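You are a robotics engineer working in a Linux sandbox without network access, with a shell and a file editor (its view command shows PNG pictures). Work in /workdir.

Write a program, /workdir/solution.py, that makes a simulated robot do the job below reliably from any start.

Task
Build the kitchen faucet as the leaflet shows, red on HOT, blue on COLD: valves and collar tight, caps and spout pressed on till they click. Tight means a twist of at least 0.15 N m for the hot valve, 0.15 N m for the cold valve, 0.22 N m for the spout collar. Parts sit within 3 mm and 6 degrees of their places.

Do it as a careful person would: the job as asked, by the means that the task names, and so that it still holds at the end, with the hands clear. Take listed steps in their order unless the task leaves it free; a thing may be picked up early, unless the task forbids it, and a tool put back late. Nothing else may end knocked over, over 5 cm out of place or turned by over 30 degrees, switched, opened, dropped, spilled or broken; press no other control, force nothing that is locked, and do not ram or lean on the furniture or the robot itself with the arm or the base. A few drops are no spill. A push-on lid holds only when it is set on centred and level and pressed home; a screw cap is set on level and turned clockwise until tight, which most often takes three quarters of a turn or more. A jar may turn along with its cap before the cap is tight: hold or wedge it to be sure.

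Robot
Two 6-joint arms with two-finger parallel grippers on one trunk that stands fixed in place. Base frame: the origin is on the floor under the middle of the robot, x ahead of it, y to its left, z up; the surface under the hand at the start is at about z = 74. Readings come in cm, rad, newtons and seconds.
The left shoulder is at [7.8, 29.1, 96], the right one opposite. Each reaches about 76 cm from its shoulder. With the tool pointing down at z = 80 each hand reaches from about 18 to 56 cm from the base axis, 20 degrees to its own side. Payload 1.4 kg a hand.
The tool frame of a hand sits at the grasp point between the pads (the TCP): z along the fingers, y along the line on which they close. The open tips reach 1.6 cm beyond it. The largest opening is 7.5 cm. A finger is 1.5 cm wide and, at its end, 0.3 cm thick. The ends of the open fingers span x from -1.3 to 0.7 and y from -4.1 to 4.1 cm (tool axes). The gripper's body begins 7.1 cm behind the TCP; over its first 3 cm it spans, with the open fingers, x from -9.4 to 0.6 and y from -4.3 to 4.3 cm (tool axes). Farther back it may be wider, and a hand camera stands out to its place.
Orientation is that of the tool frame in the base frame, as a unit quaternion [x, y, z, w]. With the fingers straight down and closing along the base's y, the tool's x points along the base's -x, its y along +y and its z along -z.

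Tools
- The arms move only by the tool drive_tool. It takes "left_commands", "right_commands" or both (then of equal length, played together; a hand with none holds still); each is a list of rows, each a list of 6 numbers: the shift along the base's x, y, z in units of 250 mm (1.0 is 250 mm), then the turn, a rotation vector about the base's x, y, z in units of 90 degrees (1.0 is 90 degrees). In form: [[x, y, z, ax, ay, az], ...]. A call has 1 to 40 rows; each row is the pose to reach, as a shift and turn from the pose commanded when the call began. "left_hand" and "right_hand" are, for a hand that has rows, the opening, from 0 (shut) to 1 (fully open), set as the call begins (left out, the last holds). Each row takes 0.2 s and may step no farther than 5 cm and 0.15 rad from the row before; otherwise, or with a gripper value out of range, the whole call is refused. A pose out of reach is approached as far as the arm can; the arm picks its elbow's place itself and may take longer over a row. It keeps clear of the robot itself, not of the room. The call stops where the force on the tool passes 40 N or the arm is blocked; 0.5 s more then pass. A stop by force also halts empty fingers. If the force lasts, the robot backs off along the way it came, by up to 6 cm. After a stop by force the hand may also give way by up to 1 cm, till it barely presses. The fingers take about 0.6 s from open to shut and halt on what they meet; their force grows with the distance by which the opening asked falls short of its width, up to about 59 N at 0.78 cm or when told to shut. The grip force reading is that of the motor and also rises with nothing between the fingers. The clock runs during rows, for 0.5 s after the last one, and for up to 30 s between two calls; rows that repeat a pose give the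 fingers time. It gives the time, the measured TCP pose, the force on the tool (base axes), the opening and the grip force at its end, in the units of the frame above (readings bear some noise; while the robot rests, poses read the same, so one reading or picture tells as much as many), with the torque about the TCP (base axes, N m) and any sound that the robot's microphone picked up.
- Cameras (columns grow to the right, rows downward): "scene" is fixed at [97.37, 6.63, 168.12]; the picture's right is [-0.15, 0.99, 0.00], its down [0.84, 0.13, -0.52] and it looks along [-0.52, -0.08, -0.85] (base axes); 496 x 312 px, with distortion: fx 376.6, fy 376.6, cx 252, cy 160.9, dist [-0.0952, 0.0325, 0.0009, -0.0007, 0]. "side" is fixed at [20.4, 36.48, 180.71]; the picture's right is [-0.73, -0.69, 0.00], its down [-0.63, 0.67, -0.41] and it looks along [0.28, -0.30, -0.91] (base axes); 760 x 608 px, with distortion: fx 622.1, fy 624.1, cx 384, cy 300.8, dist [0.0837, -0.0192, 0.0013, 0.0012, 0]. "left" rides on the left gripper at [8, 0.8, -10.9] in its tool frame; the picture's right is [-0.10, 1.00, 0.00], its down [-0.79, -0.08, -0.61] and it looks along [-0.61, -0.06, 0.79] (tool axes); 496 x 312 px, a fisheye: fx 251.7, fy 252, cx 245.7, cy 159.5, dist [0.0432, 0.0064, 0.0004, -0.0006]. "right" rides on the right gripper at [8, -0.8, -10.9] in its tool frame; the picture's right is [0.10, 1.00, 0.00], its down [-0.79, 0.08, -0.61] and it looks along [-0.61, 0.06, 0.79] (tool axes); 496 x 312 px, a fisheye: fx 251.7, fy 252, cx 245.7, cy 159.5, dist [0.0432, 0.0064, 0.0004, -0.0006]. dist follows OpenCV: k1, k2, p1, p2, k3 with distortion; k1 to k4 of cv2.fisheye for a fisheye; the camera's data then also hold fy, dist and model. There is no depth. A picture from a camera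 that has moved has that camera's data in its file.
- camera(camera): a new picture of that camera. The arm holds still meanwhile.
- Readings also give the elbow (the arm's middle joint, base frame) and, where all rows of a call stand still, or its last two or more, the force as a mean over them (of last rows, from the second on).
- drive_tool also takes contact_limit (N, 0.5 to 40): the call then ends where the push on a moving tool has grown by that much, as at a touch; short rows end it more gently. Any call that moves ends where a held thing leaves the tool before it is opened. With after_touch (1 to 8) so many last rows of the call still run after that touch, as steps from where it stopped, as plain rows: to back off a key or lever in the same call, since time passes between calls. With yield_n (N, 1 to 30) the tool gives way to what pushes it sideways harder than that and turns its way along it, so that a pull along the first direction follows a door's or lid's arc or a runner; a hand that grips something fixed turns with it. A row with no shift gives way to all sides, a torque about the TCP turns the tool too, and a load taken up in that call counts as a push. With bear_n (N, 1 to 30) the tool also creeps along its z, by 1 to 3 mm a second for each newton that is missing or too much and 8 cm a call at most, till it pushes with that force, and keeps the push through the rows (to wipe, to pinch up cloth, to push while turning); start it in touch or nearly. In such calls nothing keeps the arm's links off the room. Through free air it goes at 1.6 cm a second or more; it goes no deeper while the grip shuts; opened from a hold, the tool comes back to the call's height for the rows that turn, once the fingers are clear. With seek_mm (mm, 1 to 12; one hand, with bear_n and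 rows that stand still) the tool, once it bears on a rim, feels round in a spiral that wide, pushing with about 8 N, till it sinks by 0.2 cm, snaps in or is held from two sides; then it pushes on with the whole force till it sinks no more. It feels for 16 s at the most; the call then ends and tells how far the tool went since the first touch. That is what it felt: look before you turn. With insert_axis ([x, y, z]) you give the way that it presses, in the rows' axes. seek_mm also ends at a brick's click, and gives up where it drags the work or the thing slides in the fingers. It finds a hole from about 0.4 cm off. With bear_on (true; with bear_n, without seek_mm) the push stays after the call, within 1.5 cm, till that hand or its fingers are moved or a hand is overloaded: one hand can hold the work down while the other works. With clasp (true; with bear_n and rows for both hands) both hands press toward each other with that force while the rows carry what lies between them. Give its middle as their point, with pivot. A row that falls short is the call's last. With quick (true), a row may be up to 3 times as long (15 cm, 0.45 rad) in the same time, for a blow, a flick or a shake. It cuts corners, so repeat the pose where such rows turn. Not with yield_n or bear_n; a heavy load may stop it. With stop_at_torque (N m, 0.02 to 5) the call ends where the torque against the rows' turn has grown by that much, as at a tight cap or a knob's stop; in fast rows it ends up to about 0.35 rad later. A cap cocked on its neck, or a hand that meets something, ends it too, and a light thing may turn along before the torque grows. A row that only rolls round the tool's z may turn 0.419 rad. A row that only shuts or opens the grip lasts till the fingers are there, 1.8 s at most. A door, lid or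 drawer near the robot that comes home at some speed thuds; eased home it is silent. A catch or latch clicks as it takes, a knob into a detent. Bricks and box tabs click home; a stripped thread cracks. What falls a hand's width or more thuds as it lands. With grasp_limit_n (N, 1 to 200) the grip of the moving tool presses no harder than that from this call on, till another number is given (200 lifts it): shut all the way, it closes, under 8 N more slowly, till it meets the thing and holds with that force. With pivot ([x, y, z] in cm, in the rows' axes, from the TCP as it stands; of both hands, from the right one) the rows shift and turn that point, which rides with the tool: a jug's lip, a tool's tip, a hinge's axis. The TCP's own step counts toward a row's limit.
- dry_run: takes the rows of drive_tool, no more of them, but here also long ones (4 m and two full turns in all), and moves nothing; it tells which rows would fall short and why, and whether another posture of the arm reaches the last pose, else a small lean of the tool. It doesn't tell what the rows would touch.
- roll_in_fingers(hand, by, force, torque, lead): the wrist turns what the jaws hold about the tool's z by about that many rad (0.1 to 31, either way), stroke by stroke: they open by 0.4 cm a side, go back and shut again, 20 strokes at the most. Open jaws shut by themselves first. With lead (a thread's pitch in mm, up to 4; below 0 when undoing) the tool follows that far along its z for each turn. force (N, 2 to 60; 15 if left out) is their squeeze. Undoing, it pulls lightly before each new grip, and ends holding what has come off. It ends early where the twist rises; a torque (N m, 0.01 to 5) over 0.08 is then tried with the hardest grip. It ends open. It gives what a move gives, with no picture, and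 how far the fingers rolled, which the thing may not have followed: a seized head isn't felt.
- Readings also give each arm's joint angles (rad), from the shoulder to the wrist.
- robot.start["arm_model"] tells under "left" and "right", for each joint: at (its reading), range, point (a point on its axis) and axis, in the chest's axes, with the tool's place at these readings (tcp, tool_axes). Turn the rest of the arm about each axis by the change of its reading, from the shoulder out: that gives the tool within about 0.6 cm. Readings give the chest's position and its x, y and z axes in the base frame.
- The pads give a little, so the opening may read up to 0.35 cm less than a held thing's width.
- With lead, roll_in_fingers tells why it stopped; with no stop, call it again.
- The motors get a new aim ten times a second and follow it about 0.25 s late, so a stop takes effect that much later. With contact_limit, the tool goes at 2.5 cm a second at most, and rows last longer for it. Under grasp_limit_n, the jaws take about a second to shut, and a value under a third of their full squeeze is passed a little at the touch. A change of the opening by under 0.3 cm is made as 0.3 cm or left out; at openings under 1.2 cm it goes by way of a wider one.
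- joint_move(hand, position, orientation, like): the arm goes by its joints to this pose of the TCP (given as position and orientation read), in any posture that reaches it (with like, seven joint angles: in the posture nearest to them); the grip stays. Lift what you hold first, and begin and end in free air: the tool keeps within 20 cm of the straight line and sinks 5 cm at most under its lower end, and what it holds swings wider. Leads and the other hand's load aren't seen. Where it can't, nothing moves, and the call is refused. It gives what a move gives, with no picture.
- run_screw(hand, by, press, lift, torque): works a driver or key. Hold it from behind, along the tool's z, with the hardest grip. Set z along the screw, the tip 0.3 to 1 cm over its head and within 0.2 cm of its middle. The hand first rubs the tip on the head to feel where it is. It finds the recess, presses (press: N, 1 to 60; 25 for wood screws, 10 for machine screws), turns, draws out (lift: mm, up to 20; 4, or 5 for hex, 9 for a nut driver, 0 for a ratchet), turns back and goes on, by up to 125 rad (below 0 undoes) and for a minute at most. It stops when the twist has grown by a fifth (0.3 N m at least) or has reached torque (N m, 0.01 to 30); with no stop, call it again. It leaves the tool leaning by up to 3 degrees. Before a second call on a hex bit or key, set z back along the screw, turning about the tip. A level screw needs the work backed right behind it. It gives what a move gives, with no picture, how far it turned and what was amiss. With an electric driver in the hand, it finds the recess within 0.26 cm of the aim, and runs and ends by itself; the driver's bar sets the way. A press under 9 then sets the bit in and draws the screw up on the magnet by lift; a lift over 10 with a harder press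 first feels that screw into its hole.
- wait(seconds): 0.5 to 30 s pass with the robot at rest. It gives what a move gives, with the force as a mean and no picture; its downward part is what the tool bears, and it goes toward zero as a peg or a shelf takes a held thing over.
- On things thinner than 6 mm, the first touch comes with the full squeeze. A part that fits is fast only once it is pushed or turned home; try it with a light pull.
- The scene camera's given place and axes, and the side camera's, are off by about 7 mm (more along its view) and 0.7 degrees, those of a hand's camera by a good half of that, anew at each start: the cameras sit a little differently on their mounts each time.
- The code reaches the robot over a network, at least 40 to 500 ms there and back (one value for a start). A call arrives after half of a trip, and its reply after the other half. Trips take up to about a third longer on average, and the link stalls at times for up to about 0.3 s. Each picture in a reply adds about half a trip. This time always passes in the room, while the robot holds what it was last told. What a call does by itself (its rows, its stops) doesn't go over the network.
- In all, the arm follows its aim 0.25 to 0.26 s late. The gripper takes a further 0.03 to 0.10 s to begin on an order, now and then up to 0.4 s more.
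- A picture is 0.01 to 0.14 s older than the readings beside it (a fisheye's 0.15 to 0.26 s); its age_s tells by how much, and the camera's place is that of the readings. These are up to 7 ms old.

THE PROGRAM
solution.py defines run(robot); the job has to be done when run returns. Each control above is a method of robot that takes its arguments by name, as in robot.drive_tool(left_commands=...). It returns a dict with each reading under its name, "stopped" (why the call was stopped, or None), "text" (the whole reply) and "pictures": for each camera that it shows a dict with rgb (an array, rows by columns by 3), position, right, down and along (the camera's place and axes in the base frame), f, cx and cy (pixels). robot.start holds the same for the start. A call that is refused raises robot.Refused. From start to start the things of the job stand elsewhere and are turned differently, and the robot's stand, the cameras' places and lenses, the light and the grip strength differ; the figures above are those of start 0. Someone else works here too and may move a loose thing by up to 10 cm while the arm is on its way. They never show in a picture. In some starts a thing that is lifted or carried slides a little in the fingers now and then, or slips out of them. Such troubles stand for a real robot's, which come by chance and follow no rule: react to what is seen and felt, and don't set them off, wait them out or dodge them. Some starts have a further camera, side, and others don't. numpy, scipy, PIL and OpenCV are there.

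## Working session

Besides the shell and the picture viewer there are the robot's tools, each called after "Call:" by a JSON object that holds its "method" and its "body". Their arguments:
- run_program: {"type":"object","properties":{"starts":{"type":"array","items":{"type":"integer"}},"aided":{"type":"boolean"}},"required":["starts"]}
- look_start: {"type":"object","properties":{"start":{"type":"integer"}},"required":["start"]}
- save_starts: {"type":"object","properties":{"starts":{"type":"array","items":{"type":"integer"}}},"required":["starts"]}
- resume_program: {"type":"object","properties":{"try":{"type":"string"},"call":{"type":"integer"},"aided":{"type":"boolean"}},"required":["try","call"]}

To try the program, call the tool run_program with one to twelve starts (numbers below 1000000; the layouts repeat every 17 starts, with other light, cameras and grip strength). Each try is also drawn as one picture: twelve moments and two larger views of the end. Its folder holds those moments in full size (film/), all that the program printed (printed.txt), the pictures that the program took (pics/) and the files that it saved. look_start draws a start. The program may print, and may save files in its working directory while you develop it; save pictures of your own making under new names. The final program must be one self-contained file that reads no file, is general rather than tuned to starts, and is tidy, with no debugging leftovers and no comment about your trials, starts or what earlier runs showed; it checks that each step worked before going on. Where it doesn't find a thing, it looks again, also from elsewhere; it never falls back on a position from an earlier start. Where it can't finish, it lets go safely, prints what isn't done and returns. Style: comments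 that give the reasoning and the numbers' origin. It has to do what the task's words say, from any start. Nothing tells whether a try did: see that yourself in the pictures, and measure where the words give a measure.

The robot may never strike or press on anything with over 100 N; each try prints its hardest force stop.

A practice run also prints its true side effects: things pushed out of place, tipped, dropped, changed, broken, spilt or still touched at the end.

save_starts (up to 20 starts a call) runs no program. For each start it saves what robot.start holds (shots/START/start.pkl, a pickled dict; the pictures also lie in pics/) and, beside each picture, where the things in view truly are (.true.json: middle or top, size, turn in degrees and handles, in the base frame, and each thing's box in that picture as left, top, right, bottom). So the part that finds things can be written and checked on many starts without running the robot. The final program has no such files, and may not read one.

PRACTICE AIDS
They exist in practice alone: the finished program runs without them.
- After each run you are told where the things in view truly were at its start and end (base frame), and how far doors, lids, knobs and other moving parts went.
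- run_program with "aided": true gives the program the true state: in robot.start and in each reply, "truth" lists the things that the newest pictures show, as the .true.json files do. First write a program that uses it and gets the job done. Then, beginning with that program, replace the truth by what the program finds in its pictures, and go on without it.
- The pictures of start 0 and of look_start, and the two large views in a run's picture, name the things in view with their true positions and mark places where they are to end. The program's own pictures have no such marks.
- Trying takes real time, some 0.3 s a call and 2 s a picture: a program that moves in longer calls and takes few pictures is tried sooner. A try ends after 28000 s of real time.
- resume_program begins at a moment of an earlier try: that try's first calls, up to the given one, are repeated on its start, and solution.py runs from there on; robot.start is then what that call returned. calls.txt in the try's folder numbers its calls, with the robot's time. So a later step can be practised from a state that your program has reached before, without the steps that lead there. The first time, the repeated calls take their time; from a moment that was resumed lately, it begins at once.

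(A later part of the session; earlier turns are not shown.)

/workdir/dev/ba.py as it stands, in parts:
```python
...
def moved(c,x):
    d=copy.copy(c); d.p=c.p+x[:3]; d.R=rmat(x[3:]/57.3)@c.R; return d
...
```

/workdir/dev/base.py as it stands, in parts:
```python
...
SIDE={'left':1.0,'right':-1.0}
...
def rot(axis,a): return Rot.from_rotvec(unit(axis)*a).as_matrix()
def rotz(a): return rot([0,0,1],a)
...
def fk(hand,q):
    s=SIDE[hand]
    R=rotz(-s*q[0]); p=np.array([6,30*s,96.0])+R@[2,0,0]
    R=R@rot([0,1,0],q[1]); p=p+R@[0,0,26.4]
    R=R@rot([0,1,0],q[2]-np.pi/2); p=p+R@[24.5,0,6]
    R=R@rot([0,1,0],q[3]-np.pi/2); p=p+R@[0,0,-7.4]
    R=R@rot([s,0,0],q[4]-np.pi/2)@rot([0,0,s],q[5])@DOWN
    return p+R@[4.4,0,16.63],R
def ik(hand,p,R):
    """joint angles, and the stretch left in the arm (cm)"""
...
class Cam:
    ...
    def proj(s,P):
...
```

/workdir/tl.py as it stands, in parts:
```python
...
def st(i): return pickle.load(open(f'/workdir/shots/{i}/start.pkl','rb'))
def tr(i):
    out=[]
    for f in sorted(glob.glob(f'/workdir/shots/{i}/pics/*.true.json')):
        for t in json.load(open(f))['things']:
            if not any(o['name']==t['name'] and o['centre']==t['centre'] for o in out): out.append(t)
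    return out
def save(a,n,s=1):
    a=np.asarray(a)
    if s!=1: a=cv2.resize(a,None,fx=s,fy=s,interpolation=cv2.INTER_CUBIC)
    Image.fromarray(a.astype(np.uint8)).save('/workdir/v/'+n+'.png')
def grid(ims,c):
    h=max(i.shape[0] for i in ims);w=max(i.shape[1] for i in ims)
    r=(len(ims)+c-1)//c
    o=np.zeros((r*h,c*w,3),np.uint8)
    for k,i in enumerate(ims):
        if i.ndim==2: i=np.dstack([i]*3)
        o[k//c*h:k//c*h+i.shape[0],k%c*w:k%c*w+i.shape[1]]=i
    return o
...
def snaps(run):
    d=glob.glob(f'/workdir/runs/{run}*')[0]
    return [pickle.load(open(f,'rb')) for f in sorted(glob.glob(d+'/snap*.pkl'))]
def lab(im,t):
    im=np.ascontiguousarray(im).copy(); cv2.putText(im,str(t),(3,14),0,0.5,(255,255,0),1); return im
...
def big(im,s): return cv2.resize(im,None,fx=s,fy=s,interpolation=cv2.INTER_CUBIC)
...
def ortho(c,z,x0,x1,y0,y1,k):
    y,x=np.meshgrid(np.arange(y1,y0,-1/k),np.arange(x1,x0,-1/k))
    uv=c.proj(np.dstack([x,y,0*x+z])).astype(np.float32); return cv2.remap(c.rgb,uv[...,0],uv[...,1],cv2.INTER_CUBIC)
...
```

```bash
cd /workdir; cat > /tmp/a.py <<'E'
import sys; sys.path.insert(0,'/workdir')
from tl import *
D=pickle.load(open('v/col.pkl','rb')); X,Y,names=pickle.load(open('v/col2.pkl','rb'))
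mn=X[Y==0].min(0)
for (g,(p,R),y),x in zip(D,X):
    if y and not (x<mn+1.5).any():
        q,_=ik('left',p,R); k=np.argsort(x-mn)[:2]
        print(g,p,'q',q,'x',R[:,0],'z',R[:,2],[(names[i],round(x[i],1)) for i in k])
E
python /tmp/a.py; python - <<'E'
import pickle
s=pickle.load(open('/workdir/shots/0/start.pkl','rb')); print(s.keys()); print(s['arm_model']['left']); print(s['text'])
E
```

```text
7.5 [28.19 43.11 76.4 ] q [-0.52  0.22  2.6  -0.05  1.62  0.14] x [-0.73 -0.58 -0.37] z [ 0.29  0.23 -0.93] [('cam-plat', np.float64(2.7)), ('stalk-plat', np.float64(4.8))]
7.5 [23.5  36.59 76.8 ] q [ 0.26  0.28  2.78  0.14  2.   -1.41] x [0.11 0.9  0.42] z [ 0.05  0.42 -0.91] [('wm2-plat', np.float64(5.7)), ('fin-plat', np.float64(2.0))]
7.5 [18.97 32.99 78.  ] q [-0.45  0.49  2.36  0.74  1.45  0.24] x [-0.67 -0.59  0.45] z [-0.34 -0.3  -0.89] [('cam-up', np.float64(9.5)), ('cam-sh', np.float64(9.5))]
7.5 [20.54  8.15 78.4 ] q [0.92 0.27 2.36 0.49 1.73 1.46] x [-0.85 -0.51 -0.16] z [ 0.14  0.08 -0.99] [('body-plat', np.float64(1.6)), ('cam-plat', np.float64(2.5))]
7.5 [28.    1.35 77.6 ] q [ 0.96  0.38  2.37 -0.18  1.74  0.26] x [-0.66  0.51 -0.56] z [ 0.44 -0.34 -0.83] [('cam-plat', np.float64(2.3)), ('stalk-plat', np.float64(3.7))]
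7.5 [20.88  2.5  76.  ] q [0.81 0.45 2.38 0.23 1.32 1.9 ] x [-0.45 -0.85  0.26] z [-0.12 -0.23 -0.96] [('body-plat', np.float64(2.5)), ('cam-plat', np.float64(4.3))]
7.5 [21.76 45.93 78.8 ] q [-0.91  0.19  2.47  0.44  1.64  0.98] x [ 0.31 -0.95 -0.08] z [-0.02  0.07 -1.  ] [('body-plat', np.float64(2.8)), ('fin-plat', np.float64(3.2))]
7.5 [20.11 38.76 78.8 ] q [-0.24  0.09  2.64  0.47  1.66 -0.98] x [-0.73  0.67  0.11] z [-0.08  0.07 -0.99] [('body-plat', np.float64(2.1)), ('body-col', np.float64(12.7))]
7.5 [18.22 -7.   76.8 ] q [1.03 0.73 1.81 0.62 1.3  1.53] x [-0.84 -0.46  0.27] z [-0.23 -0.13 -0.96] [('body-plat', np.float64(2.0)), ('stalk-plat', np.float64(3.9))]
7.5 [24.48 22.01 76.  ] q [0.54 0.19 2.64 0.33 1.98 1.62] x [-0.43 -0.81 -0.4 ] z [ 0.19  0.35 -0.92] [('cam-plat', np.float64(2.5)), ('body-plat', np.float64(3.4))]
7.5 [24.28 37.67 76.8 ] q [ 0.17  0.24  2.82  0.06  1.98 -1.61] x [0.19 0.9  0.4 ] z [ 0.08  0.39 -0.92] [('fin-plat', np.float64(1.7)), ('wm2-col', np.float64(13.3))]
7.5 [20.69  4.96 76.  ] q [0.79 0.42 2.38 0.31 1.39 1.74] x [-0.57 -0.8   0.18] z [-0.11 -0.15 -0.98] [('body-plat', np.float64(2.4)), ('cam-plat', np.float64(3.2))]
7.5 [19.29  2.24 78.8 ] q [1.04 0.55 1.94 0.69 1.55 0.54] x [-0.88  0.48  0.05] z [-0.04  0.02 -1.  ] [('body-plat', np.float64(1.7)), ('fin-plat', np.float64(3.6))]
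7.5 [20.47 15.91 78.4 ] q [0.52 0.14 2.59 0.43 1.53 1.3 ] x [-0.71 -0.7   0.05] z [-0.03 -0.03 -1.  ] [('body-plat', np.float64(2.0)), ('cam-plat', np.float64(4.5))]
7.5 [21.95  2.35 81.2 ] q [ 1.01  0.25  2.26  0.32  1.36 -0.58] x [ 0.05  0.93 -0.37] z [-0.02 -0.37 -0.93] [('fin-plat', np.float64(1.5)), ('body-plat', np.float64(3.0))]
7.5 [21.86 -7.47 80.4 ] q [ 1.18  0.86  1.32  0.99  1.57 -0.12] x [-0.27  0.96  0.02] z [-0.01  0.02 -1.  ] [('body-plat', np.float64(2.7)), ('fin-plat', np.float64(2.8))]
7.5 [19.82 12.5  77.6 ] q [0.86 0.5  2.15 0.69 1.55 0.11] x [-0.72  0.67  0.21] z [-0.15  0.14 -0.98] [('body-plat', np.float64(2.3)), ('fin-plat', np.float64(4.3))]
7.5 [22.14 26.51 80.  ] q [ 0.47 -0.    2.64  0.53  1.6  -0.97] x [-0.13  0.99  0.04] z [-0.01  0.04 -1.  ] [('body-sh', np.float64(12.4)), ('body-up', np.float64(12.4))]
7.5 [20.6  23.68 76.4 ] q [-0.02  0.3   2.62  0.39  1.37  0.88] x [-0.59 -0.77  0.26] z [-0.16 -0.2  -0.97] [('body-col', np.float64(12.6)), ('body-plat', np.float64(2.7))]
7.5 [29.61 41.41 76.8 ] q [-0.46  0.23  2.55  0.02  1.52 -0.14] x [-0.9  -0.29 -0.34] z [ 0.32  0.1  -0.94] [('cam-plat', np.float64(2.5)), ('stalk-plat', np.float64(4.9))]
7.5 [22.07 36.25 77.6 ] q [ 0.24  0.28  2.69  0.35  1.95 -1.14] x [-0.14  0.91  0.4 ] z [-0.06  0.4  -0.92] [('body-col', np.float64(12.7)), ('fin-plat', np.float64(2.7))]
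7.5 [26.    0.27 77.2 ] q [ 1.    0.4   2.33 -0.12  1.65  0.14] x [-0.57  0.64 -0.51] z [ 0.34 -0.38 -0.86] [('cam-plat', np.float64(2.3)), ('stalk-plat', np.float64(3.5))]
7.5 [24.16 10.86 77.2 ] q [ 0.78  0.15  2.68 -0.18  1.47 -0.19] x [-0.48  0.74 -0.47] z [ 0.25 -0.4  -0.88] [('cam-plat', np.float64(2.4)), ('body-plat', np.float64(2.6))]
7.5 [22.03 40.73 78.  ] q [-0.43  0.07  2.66  0.41  1.49 -1.55] x [-0.44  0.89 -0.08] z [ 0.04 -0.07 -1.  ] [('body-plat', np.float64(2.4)), ('fin-plat', np.float64(4.1))]
7.5 [22.47 37.8  80.4 ] q [-0.51 -0.09  2.66  0.54  1.24 -1.47] x [-0.53  0.78 -0.32] z [ 0.18 -0.27 -0.95] [('body-plat', np.float64(2.2)), ('body-sh', np.float64(13.4))]
7.5 [19.34 35.89 78.8 ] q [ 0.04  0.3   2.53  0.61  1.8  -0.65] x [-0.7   0.62  0.36] z [-0.27  0.24 -0.93] [('body-col', np.float64(12.1)), ('body-sh', np.float64(13.5))]
7.5 [18.71 22.23 76.  ] q [0.05 0.44 2.54 0.46 1.3  0.7 ] x [-0.71 -0.59  0.39] z [-0.3  -0.25 -0.92] [('body-col', np.float64(12.6)), ('body-plat', np.float64(2.4))]
7.5 [21.91 12.95 77.2 ] q [0.55 0.21 2.61 0.3  1.45 1.78] x [-0.34 -0.93  0.12] z [-0.04 -0.11 -0.99] [('body-plat', np.float64(2.7)), ('fin-plat', np.float64(3.8))]
7.5 [20.44  9.08 78.8 ] q [0.68 0.25 2.46 0.43 1.39 1.57] x [-0.61 -0.77  0.18] z [-0.11 -0.14 -0.98] [('body-plat', np.float64(2.3)), ('fin-plat', np.float64(3.4))]
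7.5 [29.88 30.93 79.6 ] q [-0.12 -0.04  2.73  0.01  1.33 -0.46] x [-0.81  0.33 -0.48] z [ 0.45 -0.18 -0.88] [('cam-plat', np.float64(2.6)), ('mot-up', np.float64(16.9))]
7.5 [21.08  2.72 75.6 ] q [ 0.71  0.51  2.53 -0.09  1.11  1.99] x [-0.29 -0.83  0.48] z [-0.16 -0.45 -0.88] [('body-plat', np.float64(2.7)), ('wm2-plat', np.float64(7.5))]
7.5 [29.84 11.47 78.8 ] q [0.78 0.32 2.29 0.39 2.03 1.26] x [-0.77 -0.44 -0.46] z [ 0.4   0.22 -0.89] [('cam-plat', np.float64(2.7)), ('stalk-plat', np.float64(4.9))]
7.5 [22.95 12.59 76.  ] q [ 1.05  0.69  2.02  0.77  1.79 -0.57] x [0.07 0.92 0.38] z [ 0.03  0.38 -0.92] [('fin-plat', np.float64(2.3)), ('body-plat', np.float64(2.5))]
7.5 [26.76 22.89 77.6 ] q [ 0.29  0.04  2.73  0.01  1.42 -0.38] x [-0.71  0.6  -0.37] z [ 0.28 -0.24 -0.93] [('cam-plat', np.float64(2.4)), ('stalk-plat', np.float64(4.1))]
3 [22.87 43.63 76.8 ] q [-0.66  0.12  2.68  0.07  1.72  0.49] x [-0.37 -0.88 -0.3 ] z [ 0.12  0.28 -0.95] [('cam-plat', np.float64(2.3)), ('body-plat', np.float64(2.4))]
3 [29.33 47.14 75.6 ] q [-0.63  0.29  2.7  -0.43  1.58  0.01] x [-0.66 -0.5  -0.56] z [ 0.44  0.33 -0.83] [('cam-plat', np.float64(2.5)), ('stalk-plat', np.float64(4.5))]
3 [31.68 -2.88 81.6 ] q [1.04 0.5  1.94 0.31 2.09 0.87] x [-0.8   0.05 -0.6 ] z [ 0.6  -0.03 -0.8 ] [('cam-plat', np.float64(2.4)), ('stalk-plat', np.float64(4.7))]
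3 [25.63 17.8  75.6 ] q [0.59 0.28 2.53 0.31 1.87 1.49] x [-0.59 -0.75 -0.3 ] z [ 0.18  0.23 -0.96] [('cam-plat', np.float64(2.4)), ('stalk-plat', np.float64(4.3))]
3 [30.44 13.43 76.8 ] q [0.79 0.35 2.42 0.17 2.16 1.21] x [-0.72 -0.38 -0.58] z [ 0.52  0.27 -0.81] [('cam-plat', np.float64(2.4)), ('stalk-plat', np.float64(4.4))]
3 [18.92 20.03 76.8 ] q [0.57 0.15 2.65 0.31 1.58 0.36] x [-0.98  0.21 -0.03] z [ 0.03 -0.01 -1.  ] [('cam-plat', np.float64(2.3)), ('body-plat', np.float64(1.9))]
3 [25.81  3.23 76.4 ] q [ 0.94  0.35  2.53 -0.34  1.6   0.05] x [-0.52  0.64 -0.57] z [ 0.36 -0.44 -0.82] [('cam-plat', np.float64(2.4)), ('stalk-plat', np.float64(3.4))]
3 [30.1   3.77 78.  ] q [1.02 0.59 1.95 0.63 2.24 1.62] x [-0.65 -0.43 -0.62] z [ 0.52  0.34 -0.78] [('cam-plat', np.float64(2.6)), ('stalk-plat', np.float64(4.5))]
3 [27.88  5.81 76.  ] q [0.87 0.52 2.11 0.5  1.89 1.51] x [-0.76 -0.57 -0.32] z [ 0.25  0.19 -0.95] [('cam-plat', np.float64(2.5)), ('stalk-plat', np.float64(4.7))]
3 [23.85 -7.79 78.8 ] q [1.14 0.53 2.01 0.1  1.64 0.13] x [-0.48  0.74 -0.48] z [ 0.26 -0.4  -0.88] [('cam-plat', np.float64(2.0)), ('body-plat', np.float64(2.4))]
dict_keys(['stopped', 'text', 'clock', 'left_position', 'left_orientation', 'left_force', 'left_ft_torque', 'left_gripper_width', 'left_grasp_force', 'left_joint angles', 'left_elbow', 'right_position', 'right_orientation', 'right_force', 'right_ft_torque', 'right_gripper_width', 'right_grasp_force', 'right_joint angles', 'right_elbow', 'chest position', 'chest axes', 'pictures', 'arm_model'])
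{'at': [0.46548, 0.14661, 0.0, 1.57184, 1.41965, 1.56434, 0.46129], 'range': [[-2.58309, 3.01942], [-1.53589, 2.05949], [0.0, 0.0], [0.03491, 3.05433], [-1.53589, 1.53589], [0.03491, 3.10669], [-2.05949, 2.05949]], 'point': [[6.0, 30.0, -4.09], [7.79, 29.1, 0.0], [7.79, 29.1, 0.0], [11.23, 27.37, 26.12], [33.68, 16.1, 28.45], [37.23, 14.31, 21.06], [33.7, 16.06, 17.52]], 'axis': [[0.0, 0.0, -1.0], [0.4488, 0.8936, 0.0], [0.0, 0.0, 0.0], [0.4488, 0.8936, 0.0], [0.4488, 0.8936, 0.0], [0.8936, -0.4488, 0.0034], [-0.0001, 0.0072, 1.0]], 'slides': [False, False, False, False, False, False, False], 'tcp': [29.3, 15.99, 4.42], 'tool_axes': [[-1.0, 0.0041, -0.0002], [0.0041, 1.0, -0.0072], [0.0001, -0.0072, -1.0]]}
clock: 0.0
left_position: [29.31, 15.97, 100.42]
left_orientation: [0.002, 1.0, -0.003, 0.0]
left_force: [0.1, 1.0, -0.1]
left_ft_torque: [0.01, 0.01, 0.03]
left_gripper_width: 7.51
left_grasp_force: 0.0
left_joint angles: [0.466, 0.147, 0.0, 1.573, 1.419, 1.564, 0.461]
left_elbow: [11.21, 27.39, 122.09]
right_position: [30.5, -14.05, 100.44]
right_orientation: [-0.003, 1.0, 0.0, 0.004]
right_force: [0.2, -0.5, 1.0]
right_ft_torque: [-0.01, -0.01, -0.03]
right_gripper_width: 7.51
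right_grasp_force: 0.0
right_joint angles: [0.508, 0.22, 0.0, 1.482, 1.433, 1.576, 0.503]
right_elbow: [12.8, -26.21, 121.79]
chest position: [0.0, -0.02, 96.01]
chest axes: [[1.0, -0.0002, 0.0], [0.0002, 1.0, 0.0], [0.0, 0.0, 1.0]]
```

```bash
cd /workdir; python - <<'E'
from tl import *
for t in tr(8): print({k:v for k,v in t.items() if k not in('box',)})
s=st(8); save(grid([s['pictures']['side']['rgb'],big(s['pictures']['scene']['rgb'],1.5)],2),'g1')
E
```

```text
{'name': 'jumper washer', 'centre': [18.7, 13.6, 75.4], 'size': [1.9, 1.9, 2.8], 'yaw': -109.0, 'tilt': 0, 'foot_top_z': [74.0, 76.8]}
{'name': 'valve shroud', 'centre': [24.8, 47.0, 76.6], 'size': [4.2, 4.2, 5.2], 'yaw': 26.0, 'tilt': 0, 'foot_top_z': [74.0, 79.2]}
{'name': 'cross handle', 'centre': [25.3, -31.0, 74.8], 'size': [6.0, 6.0, 1.6], 'yaw': -173.0, 'tilt': 0, 'foot_top_z': [74.0, 75.6]}
{'name': 'jumper washer', 'centre': [23.4, 30.3, 75.4], 'size': [1.9, 1.9, 2.8], 'yaw': -149.0, 'tilt': 0, 'foot_top_z': [74.0, 76.8]}
{'name': 'valve shroud', 'centre': [25.1, 18.7, 76.6], 'size': [4.2, 4.2, 5.2], 'yaw': 65.0, 'tilt': 0, 'foot_top_z': [74.0, 79.2]}
{'name': 'cross handle', 'centre': [21.3, -9.8, 74.8], 'size': [6.0, 6.0, 1.6], 'yaw': -75.0, 'tilt': 0, 'foot_top_z': [74.0, 75.6]}
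{'name': 'spout seal', 'centre': [25.7, -7.0, 74.2], 'size': [3.4, 3.4, 0.5], 'yaw': -61.0, 'tilt': 0, 'foot_top_z': [74.0, 74.5]}
{'name': 'hot valve', 'centre': [49.5, 36.1, 75.3], 'size': [2.6, 3.0, 6.7], 'yaw': -97.0, 'tilt': 90, 'foot_top_z': [74.0, 76.6]}
{'name': 'hot index cap', 'centre': [24.4, 1.5, 74.8], 'size': [2.0, 2.0, 1.5], 'yaw': 110.0, 'tilt': 0, 'foot_top_z': [74.0, 75.5]}
{'name': 'cold valve', 'centre': [42.0, 44.6, 75.3], 'size': [2.6, 3.0, 6.7], 'yaw': 12.0, 'tilt': 90, 'foot_top_z': [74.0, 76.6]}
{'name': 'cold index cap', 'centre': [21.1, 39.2, 74.8], 'size': [2.0, 2.0, 1.5], 'yaw': -131.0, 'tilt': 0, 'foot_top_z': [74.0, 75.5]}
{'name': 'spout collar', 'centre': [30.3, 8.2, 75.7], 'size': [3.4, 3.4, 4.8], 'yaw': -168.0, 'tilt': 90, 'foot_top_z': [74.0, 77.4]}
{'name': 'swan neck spout', 'centre': [47.4, -27.2, 83.5], 'size': [2.2, 13.2, 17.1], 'yaw': -91.0, 'tilt': 1, 'foot_top_z': [74.8, 92.2]}
{'name': 'valve board', 'centre': [41.5, 34.0, 75.2], 'size': [14.0, 8.0, 2.4], 'yaw': -90.0, 'tilt': 0, 'foot_top_z': [74.0, 76.4]}
{'name': 'spout board', 'centre': [46.6, -24.2, 75.6], 'size': [15.0, 20.0, 3.2], 'yaw': -91.0, 'tilt': 0, 'foot_top_z': [74.0, 77.2]}
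{'name': 'faucet leaflet', 'centre': [65.2, 18.0, 87.3], 'size': [42.0, 19.3, 26.5], 'yaw': -93.0, 'tilt': 0, 'foot_top_z': [74.0, 100.5]}
```

View /workdir/v/g1.png

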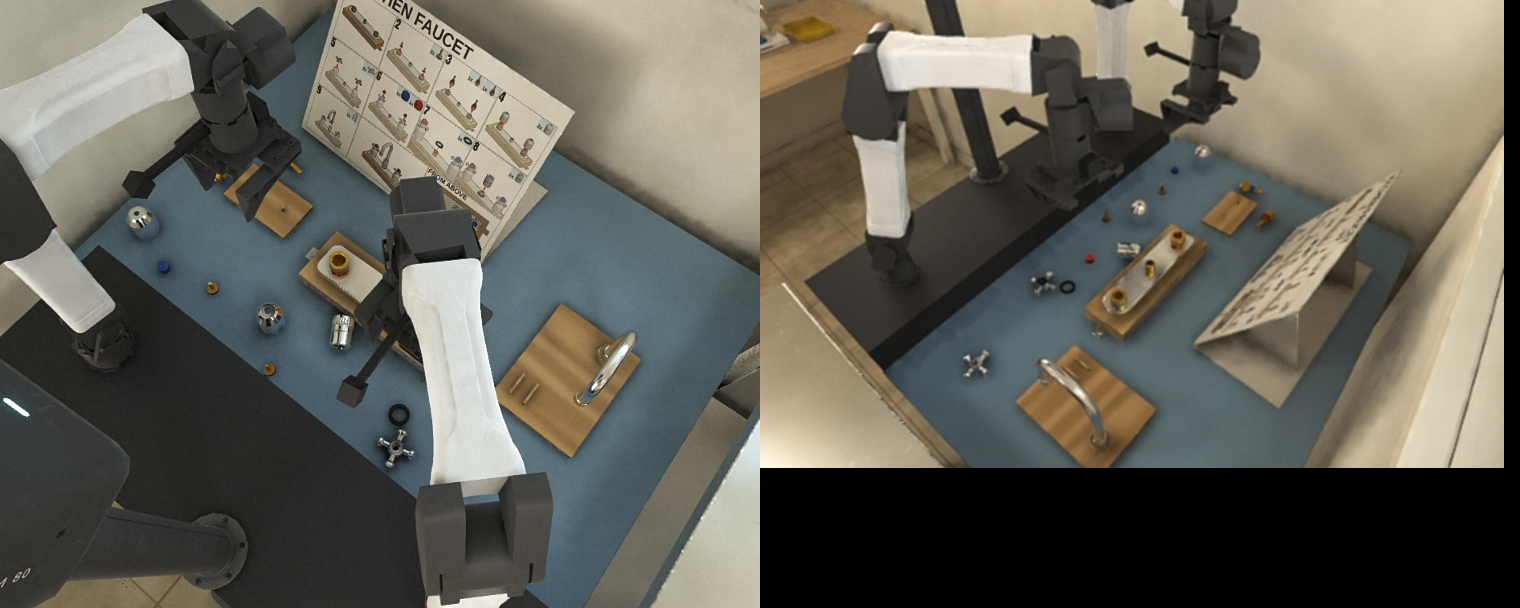

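View /workdir/v/leaf.png

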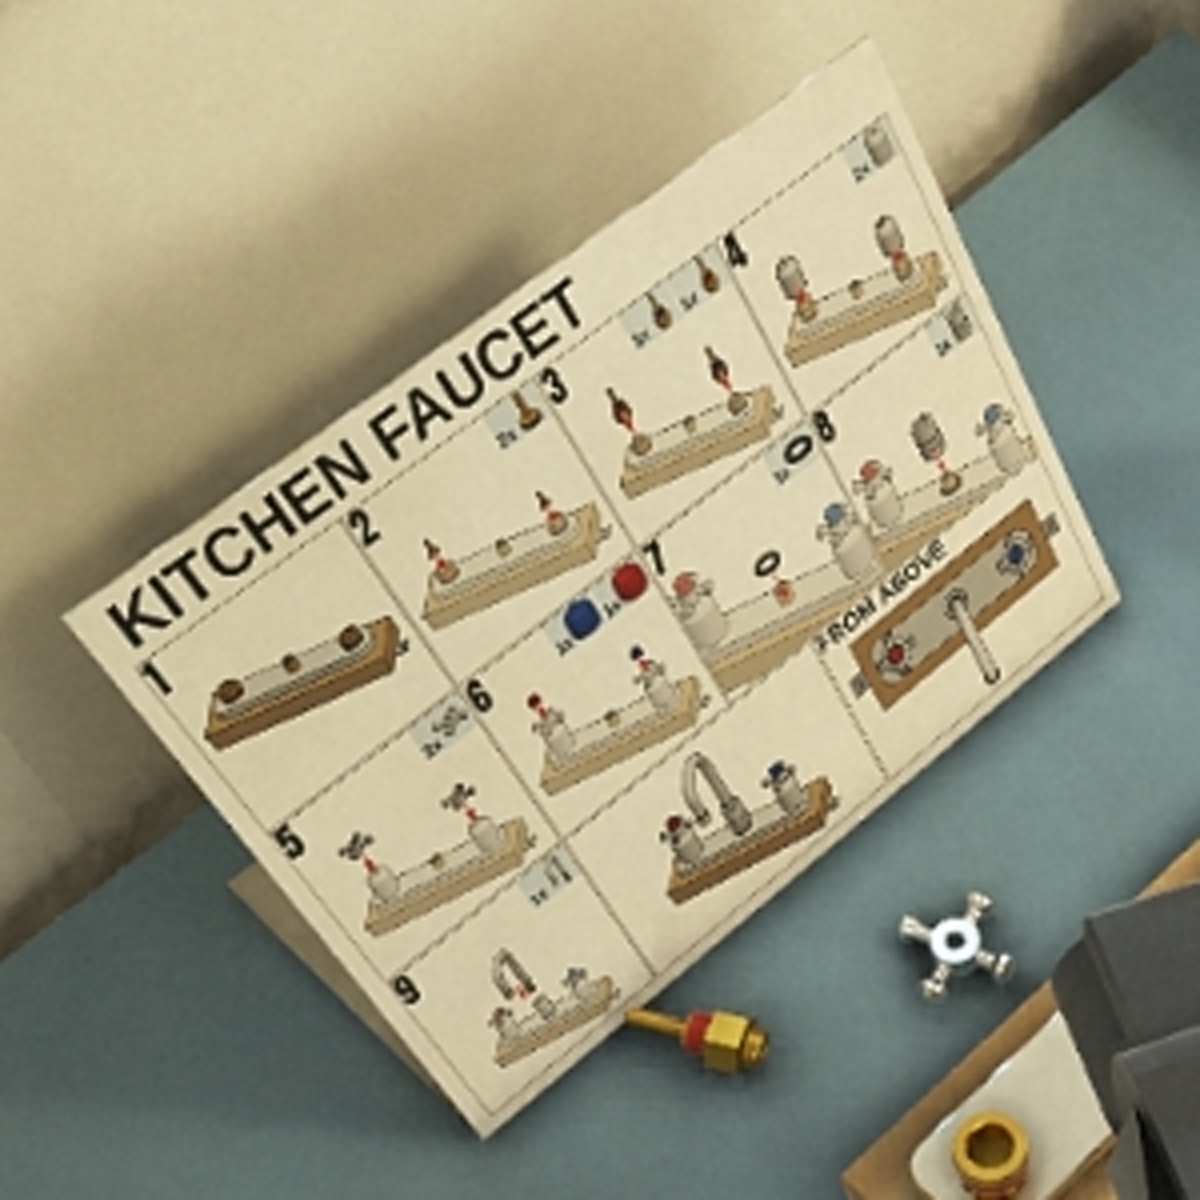

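```bash
cd /workdir; cat dev/e4.py | head -40; python - <<'E'
from tl import *
S=snaps('007')
print([(s['n'],s['cam'],s['tag']) for s in S])
save(grid([lab(s['pic']['rgb'] if s['cam'] in SIDE else cv2.resize(s['pic']['rgb'],(496,312)),f"{i} {s['tag']}") for i,s in enumerate(S)],3),'g1')
E
```

```text
def run(robot):
    b=Bot(robot); eye=robot.start['pictures']['side']['position']
    b.move('left',[28,30,102],tool(0))
    p=np.array([31,-27,103.]); az=math.atan2(*(p-eye)[1::-1])
    for a,g in((az-np.pi/2,7.5),(az,7.5),(az,0),(az,3)):
        R=tool(a); print(margin('right',p,R))
        b.move('right',p,R,grip=g,hold=3); b.snap('side'); b.snap('right')
[(3, 'side', ''), (4, 'right', ''), (6, 'side', ''), (7, 'right', ''), (9, 'side', ''), (10, 'right', ''), (12, 'side', ''), (13, 'right', '')]
```

View /workdir/v/g1.png

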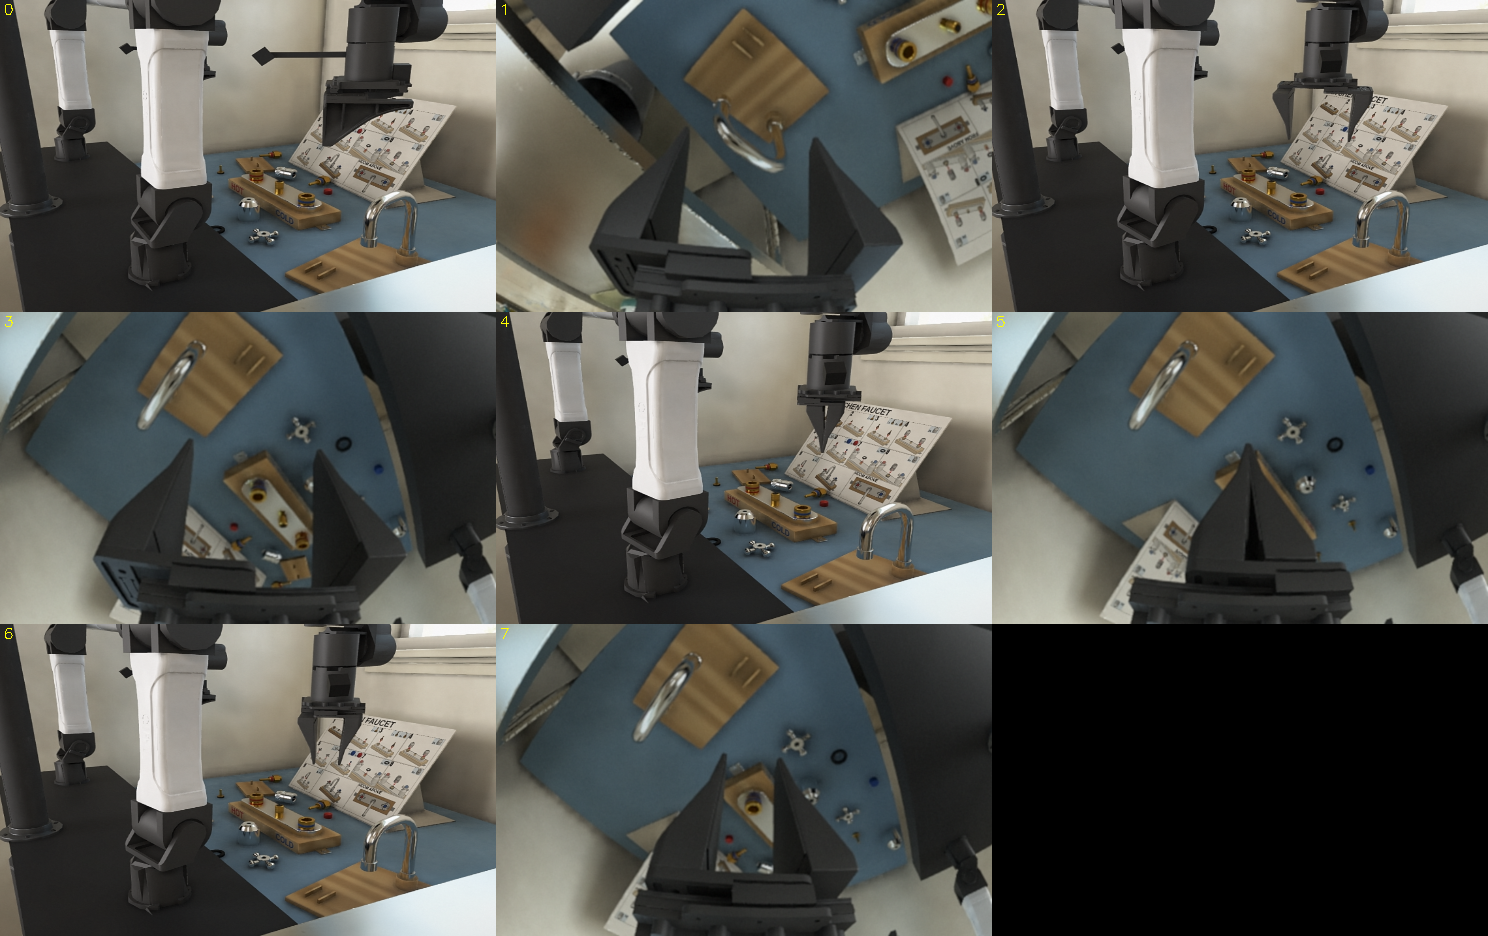

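```bash
cd /workdir; cat > dev/col3.py <<'E'
import sys; sys.path.insert(0,'/workdir')
from tl import *
from scipy.optimize import minimize
D=pickle.load(open('v/col.pkl','rb'))
P=np.array([d[1][0] for d in D]);R=np.array([d[1][1] for d in D]);Y=np.array([d[2] for d in D]);G=np.array([d[0] for d in D])
Q=np.array([ik('left',p,r)[0] for p,r in zip(P,R)])
SH=np.array([np.array([6,30,96.])+rotz(-q[0])@[2,0,0] for q in Q]); EL=SH+np.array([rotz(-q[0])@rot([0,1,0],q[1])@[0,0,26.4] for q in Q])
def cap(X,a,b):
    d=b-a; t=np.clip(((X-a)*d).sum(-1)/(d*d).sum(-1),0,1); return np.linalg.norm(X-a-t[...,None]*d,axis=-1)
def dist(v):
    x1,z0,z1,rc,ru,yy=v[:6]; S=v[6:].reshape(-1,4)
    X=P[:,None]+np.einsum('nij,kj->nki',R,S[:,:3])
    lo=np.array([-9,-yy,z0]);hi=np.array([x1,yy,z1]); q=np.maximum(lo-X,X-hi)
    d1=np.linalg.norm(np.maximum(q,0),axis=-1)+np.minimum(q.max(-1),0)
    d2=cap(X,np.array([6,30,86.]),np.array([6,30,96.]))-rc
    d3=cap(X,SH[:,None],EL[:,None])-ru
    return np.stack([d1,d2,d3],-1)-S[:,3][None,:,None]
S0=[[8.7,.8,-11.8,2.6],[4,.4,-12,1.5],[-1.5,0,-8,4.5],[-7,0,-8,4.5],[-4.4,0,-14,4],[-1,0,-2,3],[0,0,0,2]]
v0=np.r_[15.3,80.2,86.1,6,5,44,np.ravel(S0)]
def loss(v,s):
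    d=dist(v).reshape(len(P),-1); m=-np.log(np.exp(-d/.15).sum(1))*.15
    z=np.where(Y,m,-m)/s
    return np.log1p(np.logaddexp(0,z)).sum()+((v-v0)**2).sum()/8
v=v0
for s in(1,.5,.25):
    v=minimize(loss,v,args=(s,),method='L-BFGS-B',options=dict(maxiter=80)).x
    d=dist(v); m=d.reshape(len(P),-1).min(1); print(s,((m<0)==Y).mean())
print(v[:6]);print(v[6:].reshape(-1,4))
print(np.sort(m[Y==1])[::-1][:30]); print(np.sort(m[Y==0])[:30])
k=d.reshape(len(P),-1).argmin(1)[Y==1]; print(np.bincount(k,minlength=d.shape[1]*3).reshape(-1,3))
E
time python dev/col3.py
```

```text
1 0.8020050125313283
0.5 0.8283208020050126
0.25 0.8483709273182958
[15.91 80.68 85.16  4.5   4.98 42.58]
[[  8.16   0.85 -12.12   2.2 ]
 [  3.41   0.43 -12.02   1.14]
 [ -2.66   1.92  -6.17   5.06]
 [ -7.12  -2.09  -6.94   3.22]
 [ -4.04   0.15 -13.92   3.64]
 [ -1.35  -1.71  -1.77   3.88]
 [  0.     0.    -0.     2.  ]]
[2.01 1.66 1.63 1.62 1.56 1.55 1.55 1.53 1.53 1.5  1.46 1.45 1.37 1.36 1.36 1.33 1.29 1.29 1.28 1.22 1.22 1.21 1.15 1.14 1.09 1.03 0.92 0.92 0.84 0.8 ]
[-2.04 -1.68 -1.63 -1.24 -0.97 -0.92 -0.92 -0.92 -0.75 -0.74 -0.72 -0.68 -0.56 -0.55 -0.55 -0.54 -0.51 -0.45 -0.41 -0.37 -0.35 -0.3  -0.28 -0.27 -0.26 -0.26
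 -0.23 -0.22 -0.22 -0.21]
[[63  2  0]
 [ 1  0  0]
 [40  0  0]
 [50  0  0]
 [ 0  0  0]
 [37  0  0]
 [ 0  0  0]]
real	0m12.833s
user	0m24.123s
sys	0m0.251s
```

```bash
cd /workdir; cat > /tmp/a.py <<'E'
import sys; sys.path.insert(0,'/workdir')
from tl import *
import ba
S,X=pickle.load(open('/workdir/v/ba8.pkl','rb'))
C=[ba.moved(Cam(s['pic']),x) for s,x in zip(S,X)]
o=[]
for t in tr(8):
    if t['name'] in('hot valve','cold valve','spout collar'):
        p=np.array(t['centre']); L=[]
        for c in C:
            uv=c.proj(p); d=p-c.p
            if 40<uv[0]<450 and 30<uv[1]<125 : L.append((np.linalg.norm(d),c))
        L.sort(key=lambda a:a[0])
        for d,c in L[:3]:
            im=ortho(c,p[2],p[0]-5,p[0]+5,p[1]-5,p[1]+5,40); o.append(lab(im,f"{t['name']} {t['yaw']} d{d:.0f}"))
save(grid(o,3),'g1')
E
python /tmp/a.py
```

```text
(no output)
```

View /workdir/v/g1.png

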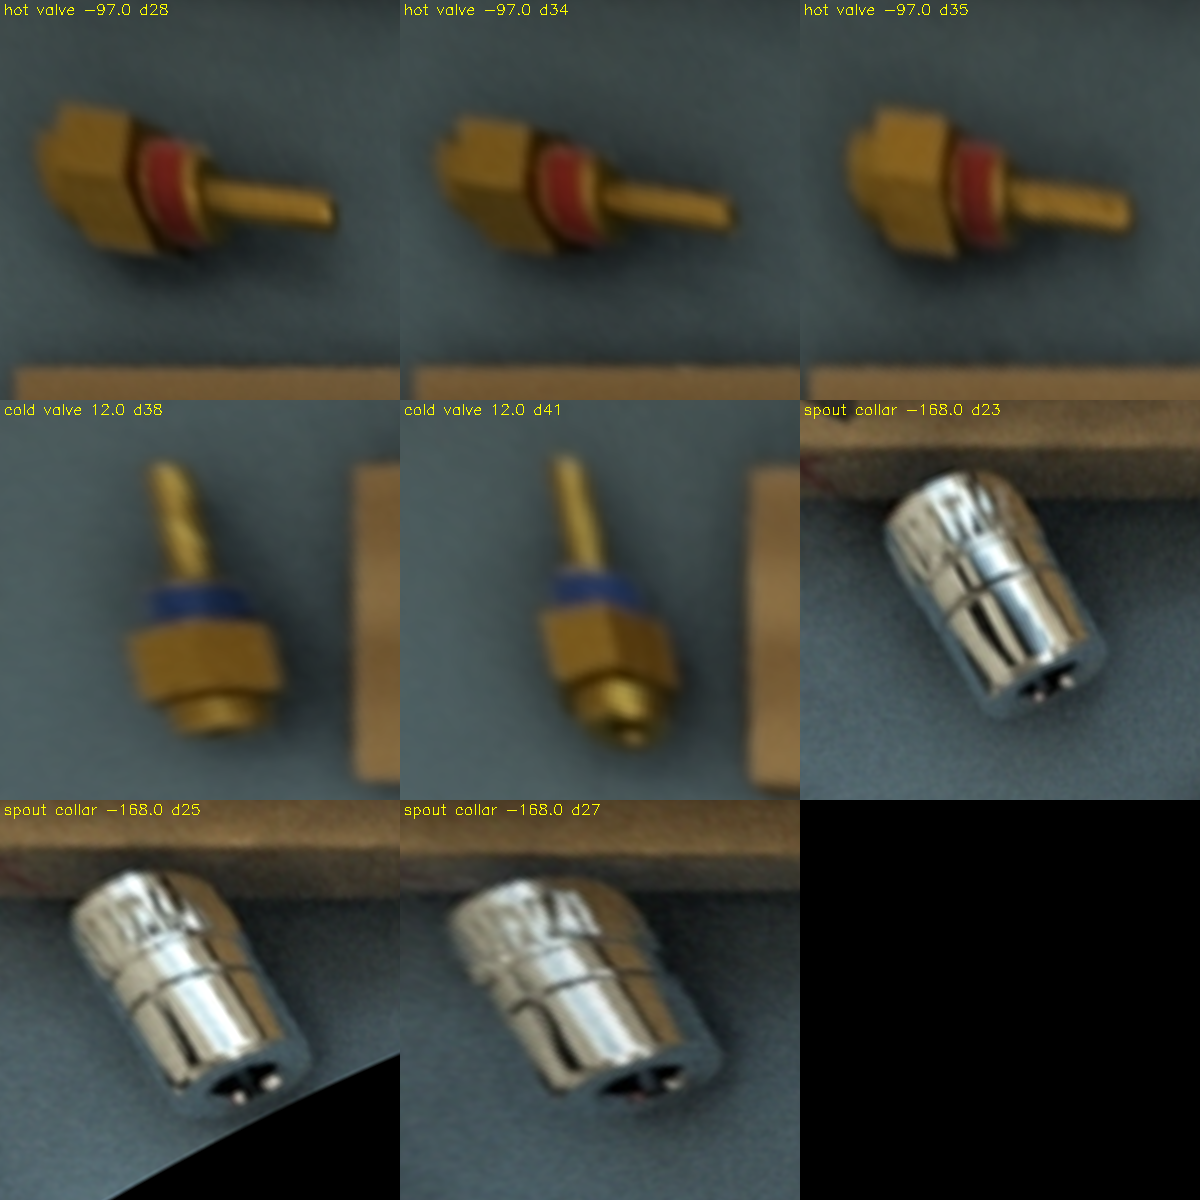

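```bash
mkdir -p /workdir/src; cd /workdir; cat > src/10_geo.py <<'E'
import math

import cv2
import numpy as np
from scipy import ndimage
from scipy.optimize import least_squares
from scipy.spatial.transform import Rotation

TABLE = 74.0
UP = np.array([0.0, 0.0, 1.0])
X, Y, Z = 0, 1, 2


# ------------------------------------------------------------------ poses
# A pose is a 4 x 4 matrix. Most helpers also take stacks of them.

def unit(v):
    v = np.asarray(v, float)
    return v / (np.linalg.norm(v, axis=-1, keepdims=True) + 1e-12)


def shift(x=0.0, y=0.0, z=0.0):
    x, y, z = np.broadcast_arrays(x, y, z)
    T = np.tile(np.eye(4), x.shape + (1, 1))
    T[..., 0, 3], T[..., 1, 3], T[..., 2, 3] = x, y, z
    return T


def spin(axis, angle):
    angle = np.asarray(angle, float)
    T = np.tile(np.eye(4), angle.shape + (1, 1))
    i, j = (axis + 1) % 3, (axis + 2) % 3
    T[..., i, i] = T[..., j, j] = np.cos(angle)
    T[..., j, i], T[..., i, j] = np.sin(angle), -np.sin(angle)
    return T


def frame(position, rotvec=(0.0, 0.0, 0.0)):
    T = shift(*position)
    T[:3, :3] = cv2.Rodrigues(np.array(rotvec, float))[0]
    return T


def place_of(T):
    return T[..., :3, 3]


def rotvec_between(A, B):
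    """The turn, about the base's axes, that takes pose A to pose B."""
    return Rotation.from_matrix(B[..., :3, :3] @ np.swapaxes(A[..., :3, :3], -1, -2)).as_rotvec()


def inverse(T):
    return np.linalg.inv(T)


def carry(T, points):
    """Points given in frame T, in the frame that T is given in."""
    return np.asarray(points, float) @ np.swapaxes(T[..., :3, :3], -1, -2) + (
        T[:3, 3] if T.ndim == 2 else T[..., None, :3, 3])


def moved(T, step, rotvec=(0.0, 0.0, 0.0)):
    """Pose T shifted along, and turned in place about, the base's axes."""
    return frame(place_of(T) + step, rotvec) @ shift(*-place_of(T)) @ T


def raised(T, height):
    return shift(z=height) @ T


def wrap(angle, period=2 * math.pi):
    return (angle + period / 2) % period - period / 2


def heading(v):
    return math.atan2(v[1], v[0])


def distance(a, b):
    return float(np.linalg.norm(np.asarray(a, float) - b))


DOWN = np.diag([-1.0, 1.0, -1.0, 1.0])


def pointing(azimuth, tilt):
    """Tool with its fingers down, leaning by tilt toward azimuth, camera on the other side."""
    return spin(Z, azimuth) @ spin(Y, -np.asarray(tilt, float)) @ DOWN


# ------------------------------------------------------------------ arm geometry
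# Lengths and ranges are those of robot.start["arm_model"], without its dummy joint.

SIDES = {"left": 1.0, "right": -1.0}
JOINT_RANGE = np.array([[-2.583, 3.019], [-1.536, 2.059], [0.035, 3.054],
                        [-1.536, 1.536], [0.035, 3.107], [-2.059, 2.059]])
UPPER_ARM, FOREARM, FOREARM_BEND = 26.4, math.hypot(24.5, 6.0), math.atan2(6.0, 24.5)
WRIST_LINK = 7.4
WRIST_TO_TCP = np.array([4.4, 0.0, 16.63])


def arm_base(side):
    return np.array([6.0, 30.0 * side, 96.0])


def wrist_link(side, q):
    """Frame of the link between the wrist's pitch and yaw joints, at the yaw joint."""
    q = np.moveaxis(np.asarray(q, float), -1, 0)
    return (shift(*arm_base(side)) @ spin(Z, -side * q[0]) @ shift(2.0) @ spin(Y, q[1])
            @ shift(z=UPPER_ARM) @ spin(Y, q[2] - math.pi / 2) @ shift(24.5, 0.0, 6.0)
            @ spin(Y, q[3] - math.pi / 2) @ shift(z=-WRIST_LINK))


def forward(side, q):
    q = np.asarray(q, float)
    return (wrist_link(side, q) @ spin(X, side * (q[..., 4] - math.pi / 2))
            @ spin(Z, side * q[..., 5]) @ DOWN @ shift(*WRIST_TO_TCP))


def solve_joints(side, T):
    """Elbow-up joint angles for tool pose T, and how many cm the arm could still stretch."""
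    wrist = place_of(T) - T[..., :3, :3] @ WRIST_TO_TCP - arm_base(side)
    azimuth = np.arctan2(wrist[..., 1], wrist[..., 0])
    hand = spin(Z, -azimuth) @ T @ DOWN
    yaw = -np.arcsin(np.clip(hand[..., 1, 2], -1, 1))
    pitch = np.arctan2(hand[..., 0, 2], hand[..., 2, 2])
    rest = spin(X, -yaw) @ spin(Y, -pitch) @ hand
    roll = np.arctan2(rest[..., 1, 0], rest[..., 0, 0])
    out = np.hypot(wrist[..., 0], wrist[..., 1]) - 2.0 + WRIST_LINK * np.sin(pitch)
    up = wrist[..., 2] + WRIST_LINK * np.cos(pitch)
    span = np.hypot(out, up)
    bend = np.arccos(np.clip((span ** 2 - UPPER_ARM ** 2 - FOREARM ** 2) / (2 * UPPER_ARM * FOREARM), -1, 1))
    shoulder = np.arctan2(out, up) - np.arctan2(FOREARM * np.sin(bend), UPPER_ARM + FOREARM * np.cos(bend))
    elbow = bend + FOREARM_BEND
    q = np.stack([-side * azimuth, shoulder, elbow, pitch - shoulder - elbow + math.pi,
                  side * yaw + math.pi / 2, side * roll], -1)
    return q, UPPER_ARM + FOREARM - span


def joint_room(side, T):
    """How far (rad) pose T is from the arm's limits; 10 cm of stretch count as one rad."""
    q, stretch = solve_joints(side, T)
    return np.minimum(np.minimum(q - JOINT_RANGE[:, 0], JOINT_RANGE[:, 1] - q).min(-1), stretch / 10)
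E
python - <<'E'
import sys; sys.path.insert(0,'/workdir')
from tl import *
g={}; exec(open('/workdir/src/10_geo.py').read(),g)
q=np.array([[.3,.4,1.9,.5,1.2,.7],[-.3,.2,2.2,.1,1.9,-1.7]])
for s,h in((1,'left'),(-1,'right')):
    T=g['forward'](s,q); print(abs(T[1][:3,3]-fk(h,q[1])[0]).max(),abs(T[1][:3,:3]-fk(h,q[1])[1]).max(),abs(g['solve_joints'](s,T)[0]-q).max())
# reach table
for z in(75.5,82,88):
  o=[]
  for t in(-45,-30,-15,0,15,30,45,60,75):
    r=np.arange(5,85,.5); T=g['shift'](6+r,30,z)@g['pointing'](0,np.radians(t)); ok=g['joint_room'](1,T)>.04
    o.append((t,(r[ok].min(),r[ok].max()) if ok.any() else None))
  print(z,[(t,tuple(map(float,a)) if a else a) for t,a in o])
E
```

```text
0.0 1.1102230246251565e-16 3.608224830031759e-16
0.0 1.1102230246251565e-16 3.608224830031759e-16
75.5 [(-45, (5.0, 27.5)), (-30, (5.0, 35.0)), (-15, (5.0, 42.5)), (0, (6.5, 48.5)), (15, (13.0, 55.0)), (30, (19.5, 61.0)), (45, (25.5, 67.0)), (60, (33.0, 71.5)), (75, (47.5, 74.0))]
82 [(-45, (5.0, 24.0)), (-30, (5.0, 32.5)), (-15, (5.0, 40.5)), (0, (5.0, 47.5)), (15, (5.0, 54.0)), (30, (13.5, 60.5)), (45, (23.5, 66.5)), (60, (30.0, 71.5)), (75, (41.0, 75.0))]
88 [(-45, (5.0, 19.0)), (-30, (5.0, 27.5)), (-15, (5.0, 37.0)), (0, (5.0, 46.0)), (15, (5.0, 52.5)), (30, (5.5, 59.0)), (45, (13.0, 65.5)), (60, (26.5, 71.0)), (75, (33.5, 75.0))]
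```

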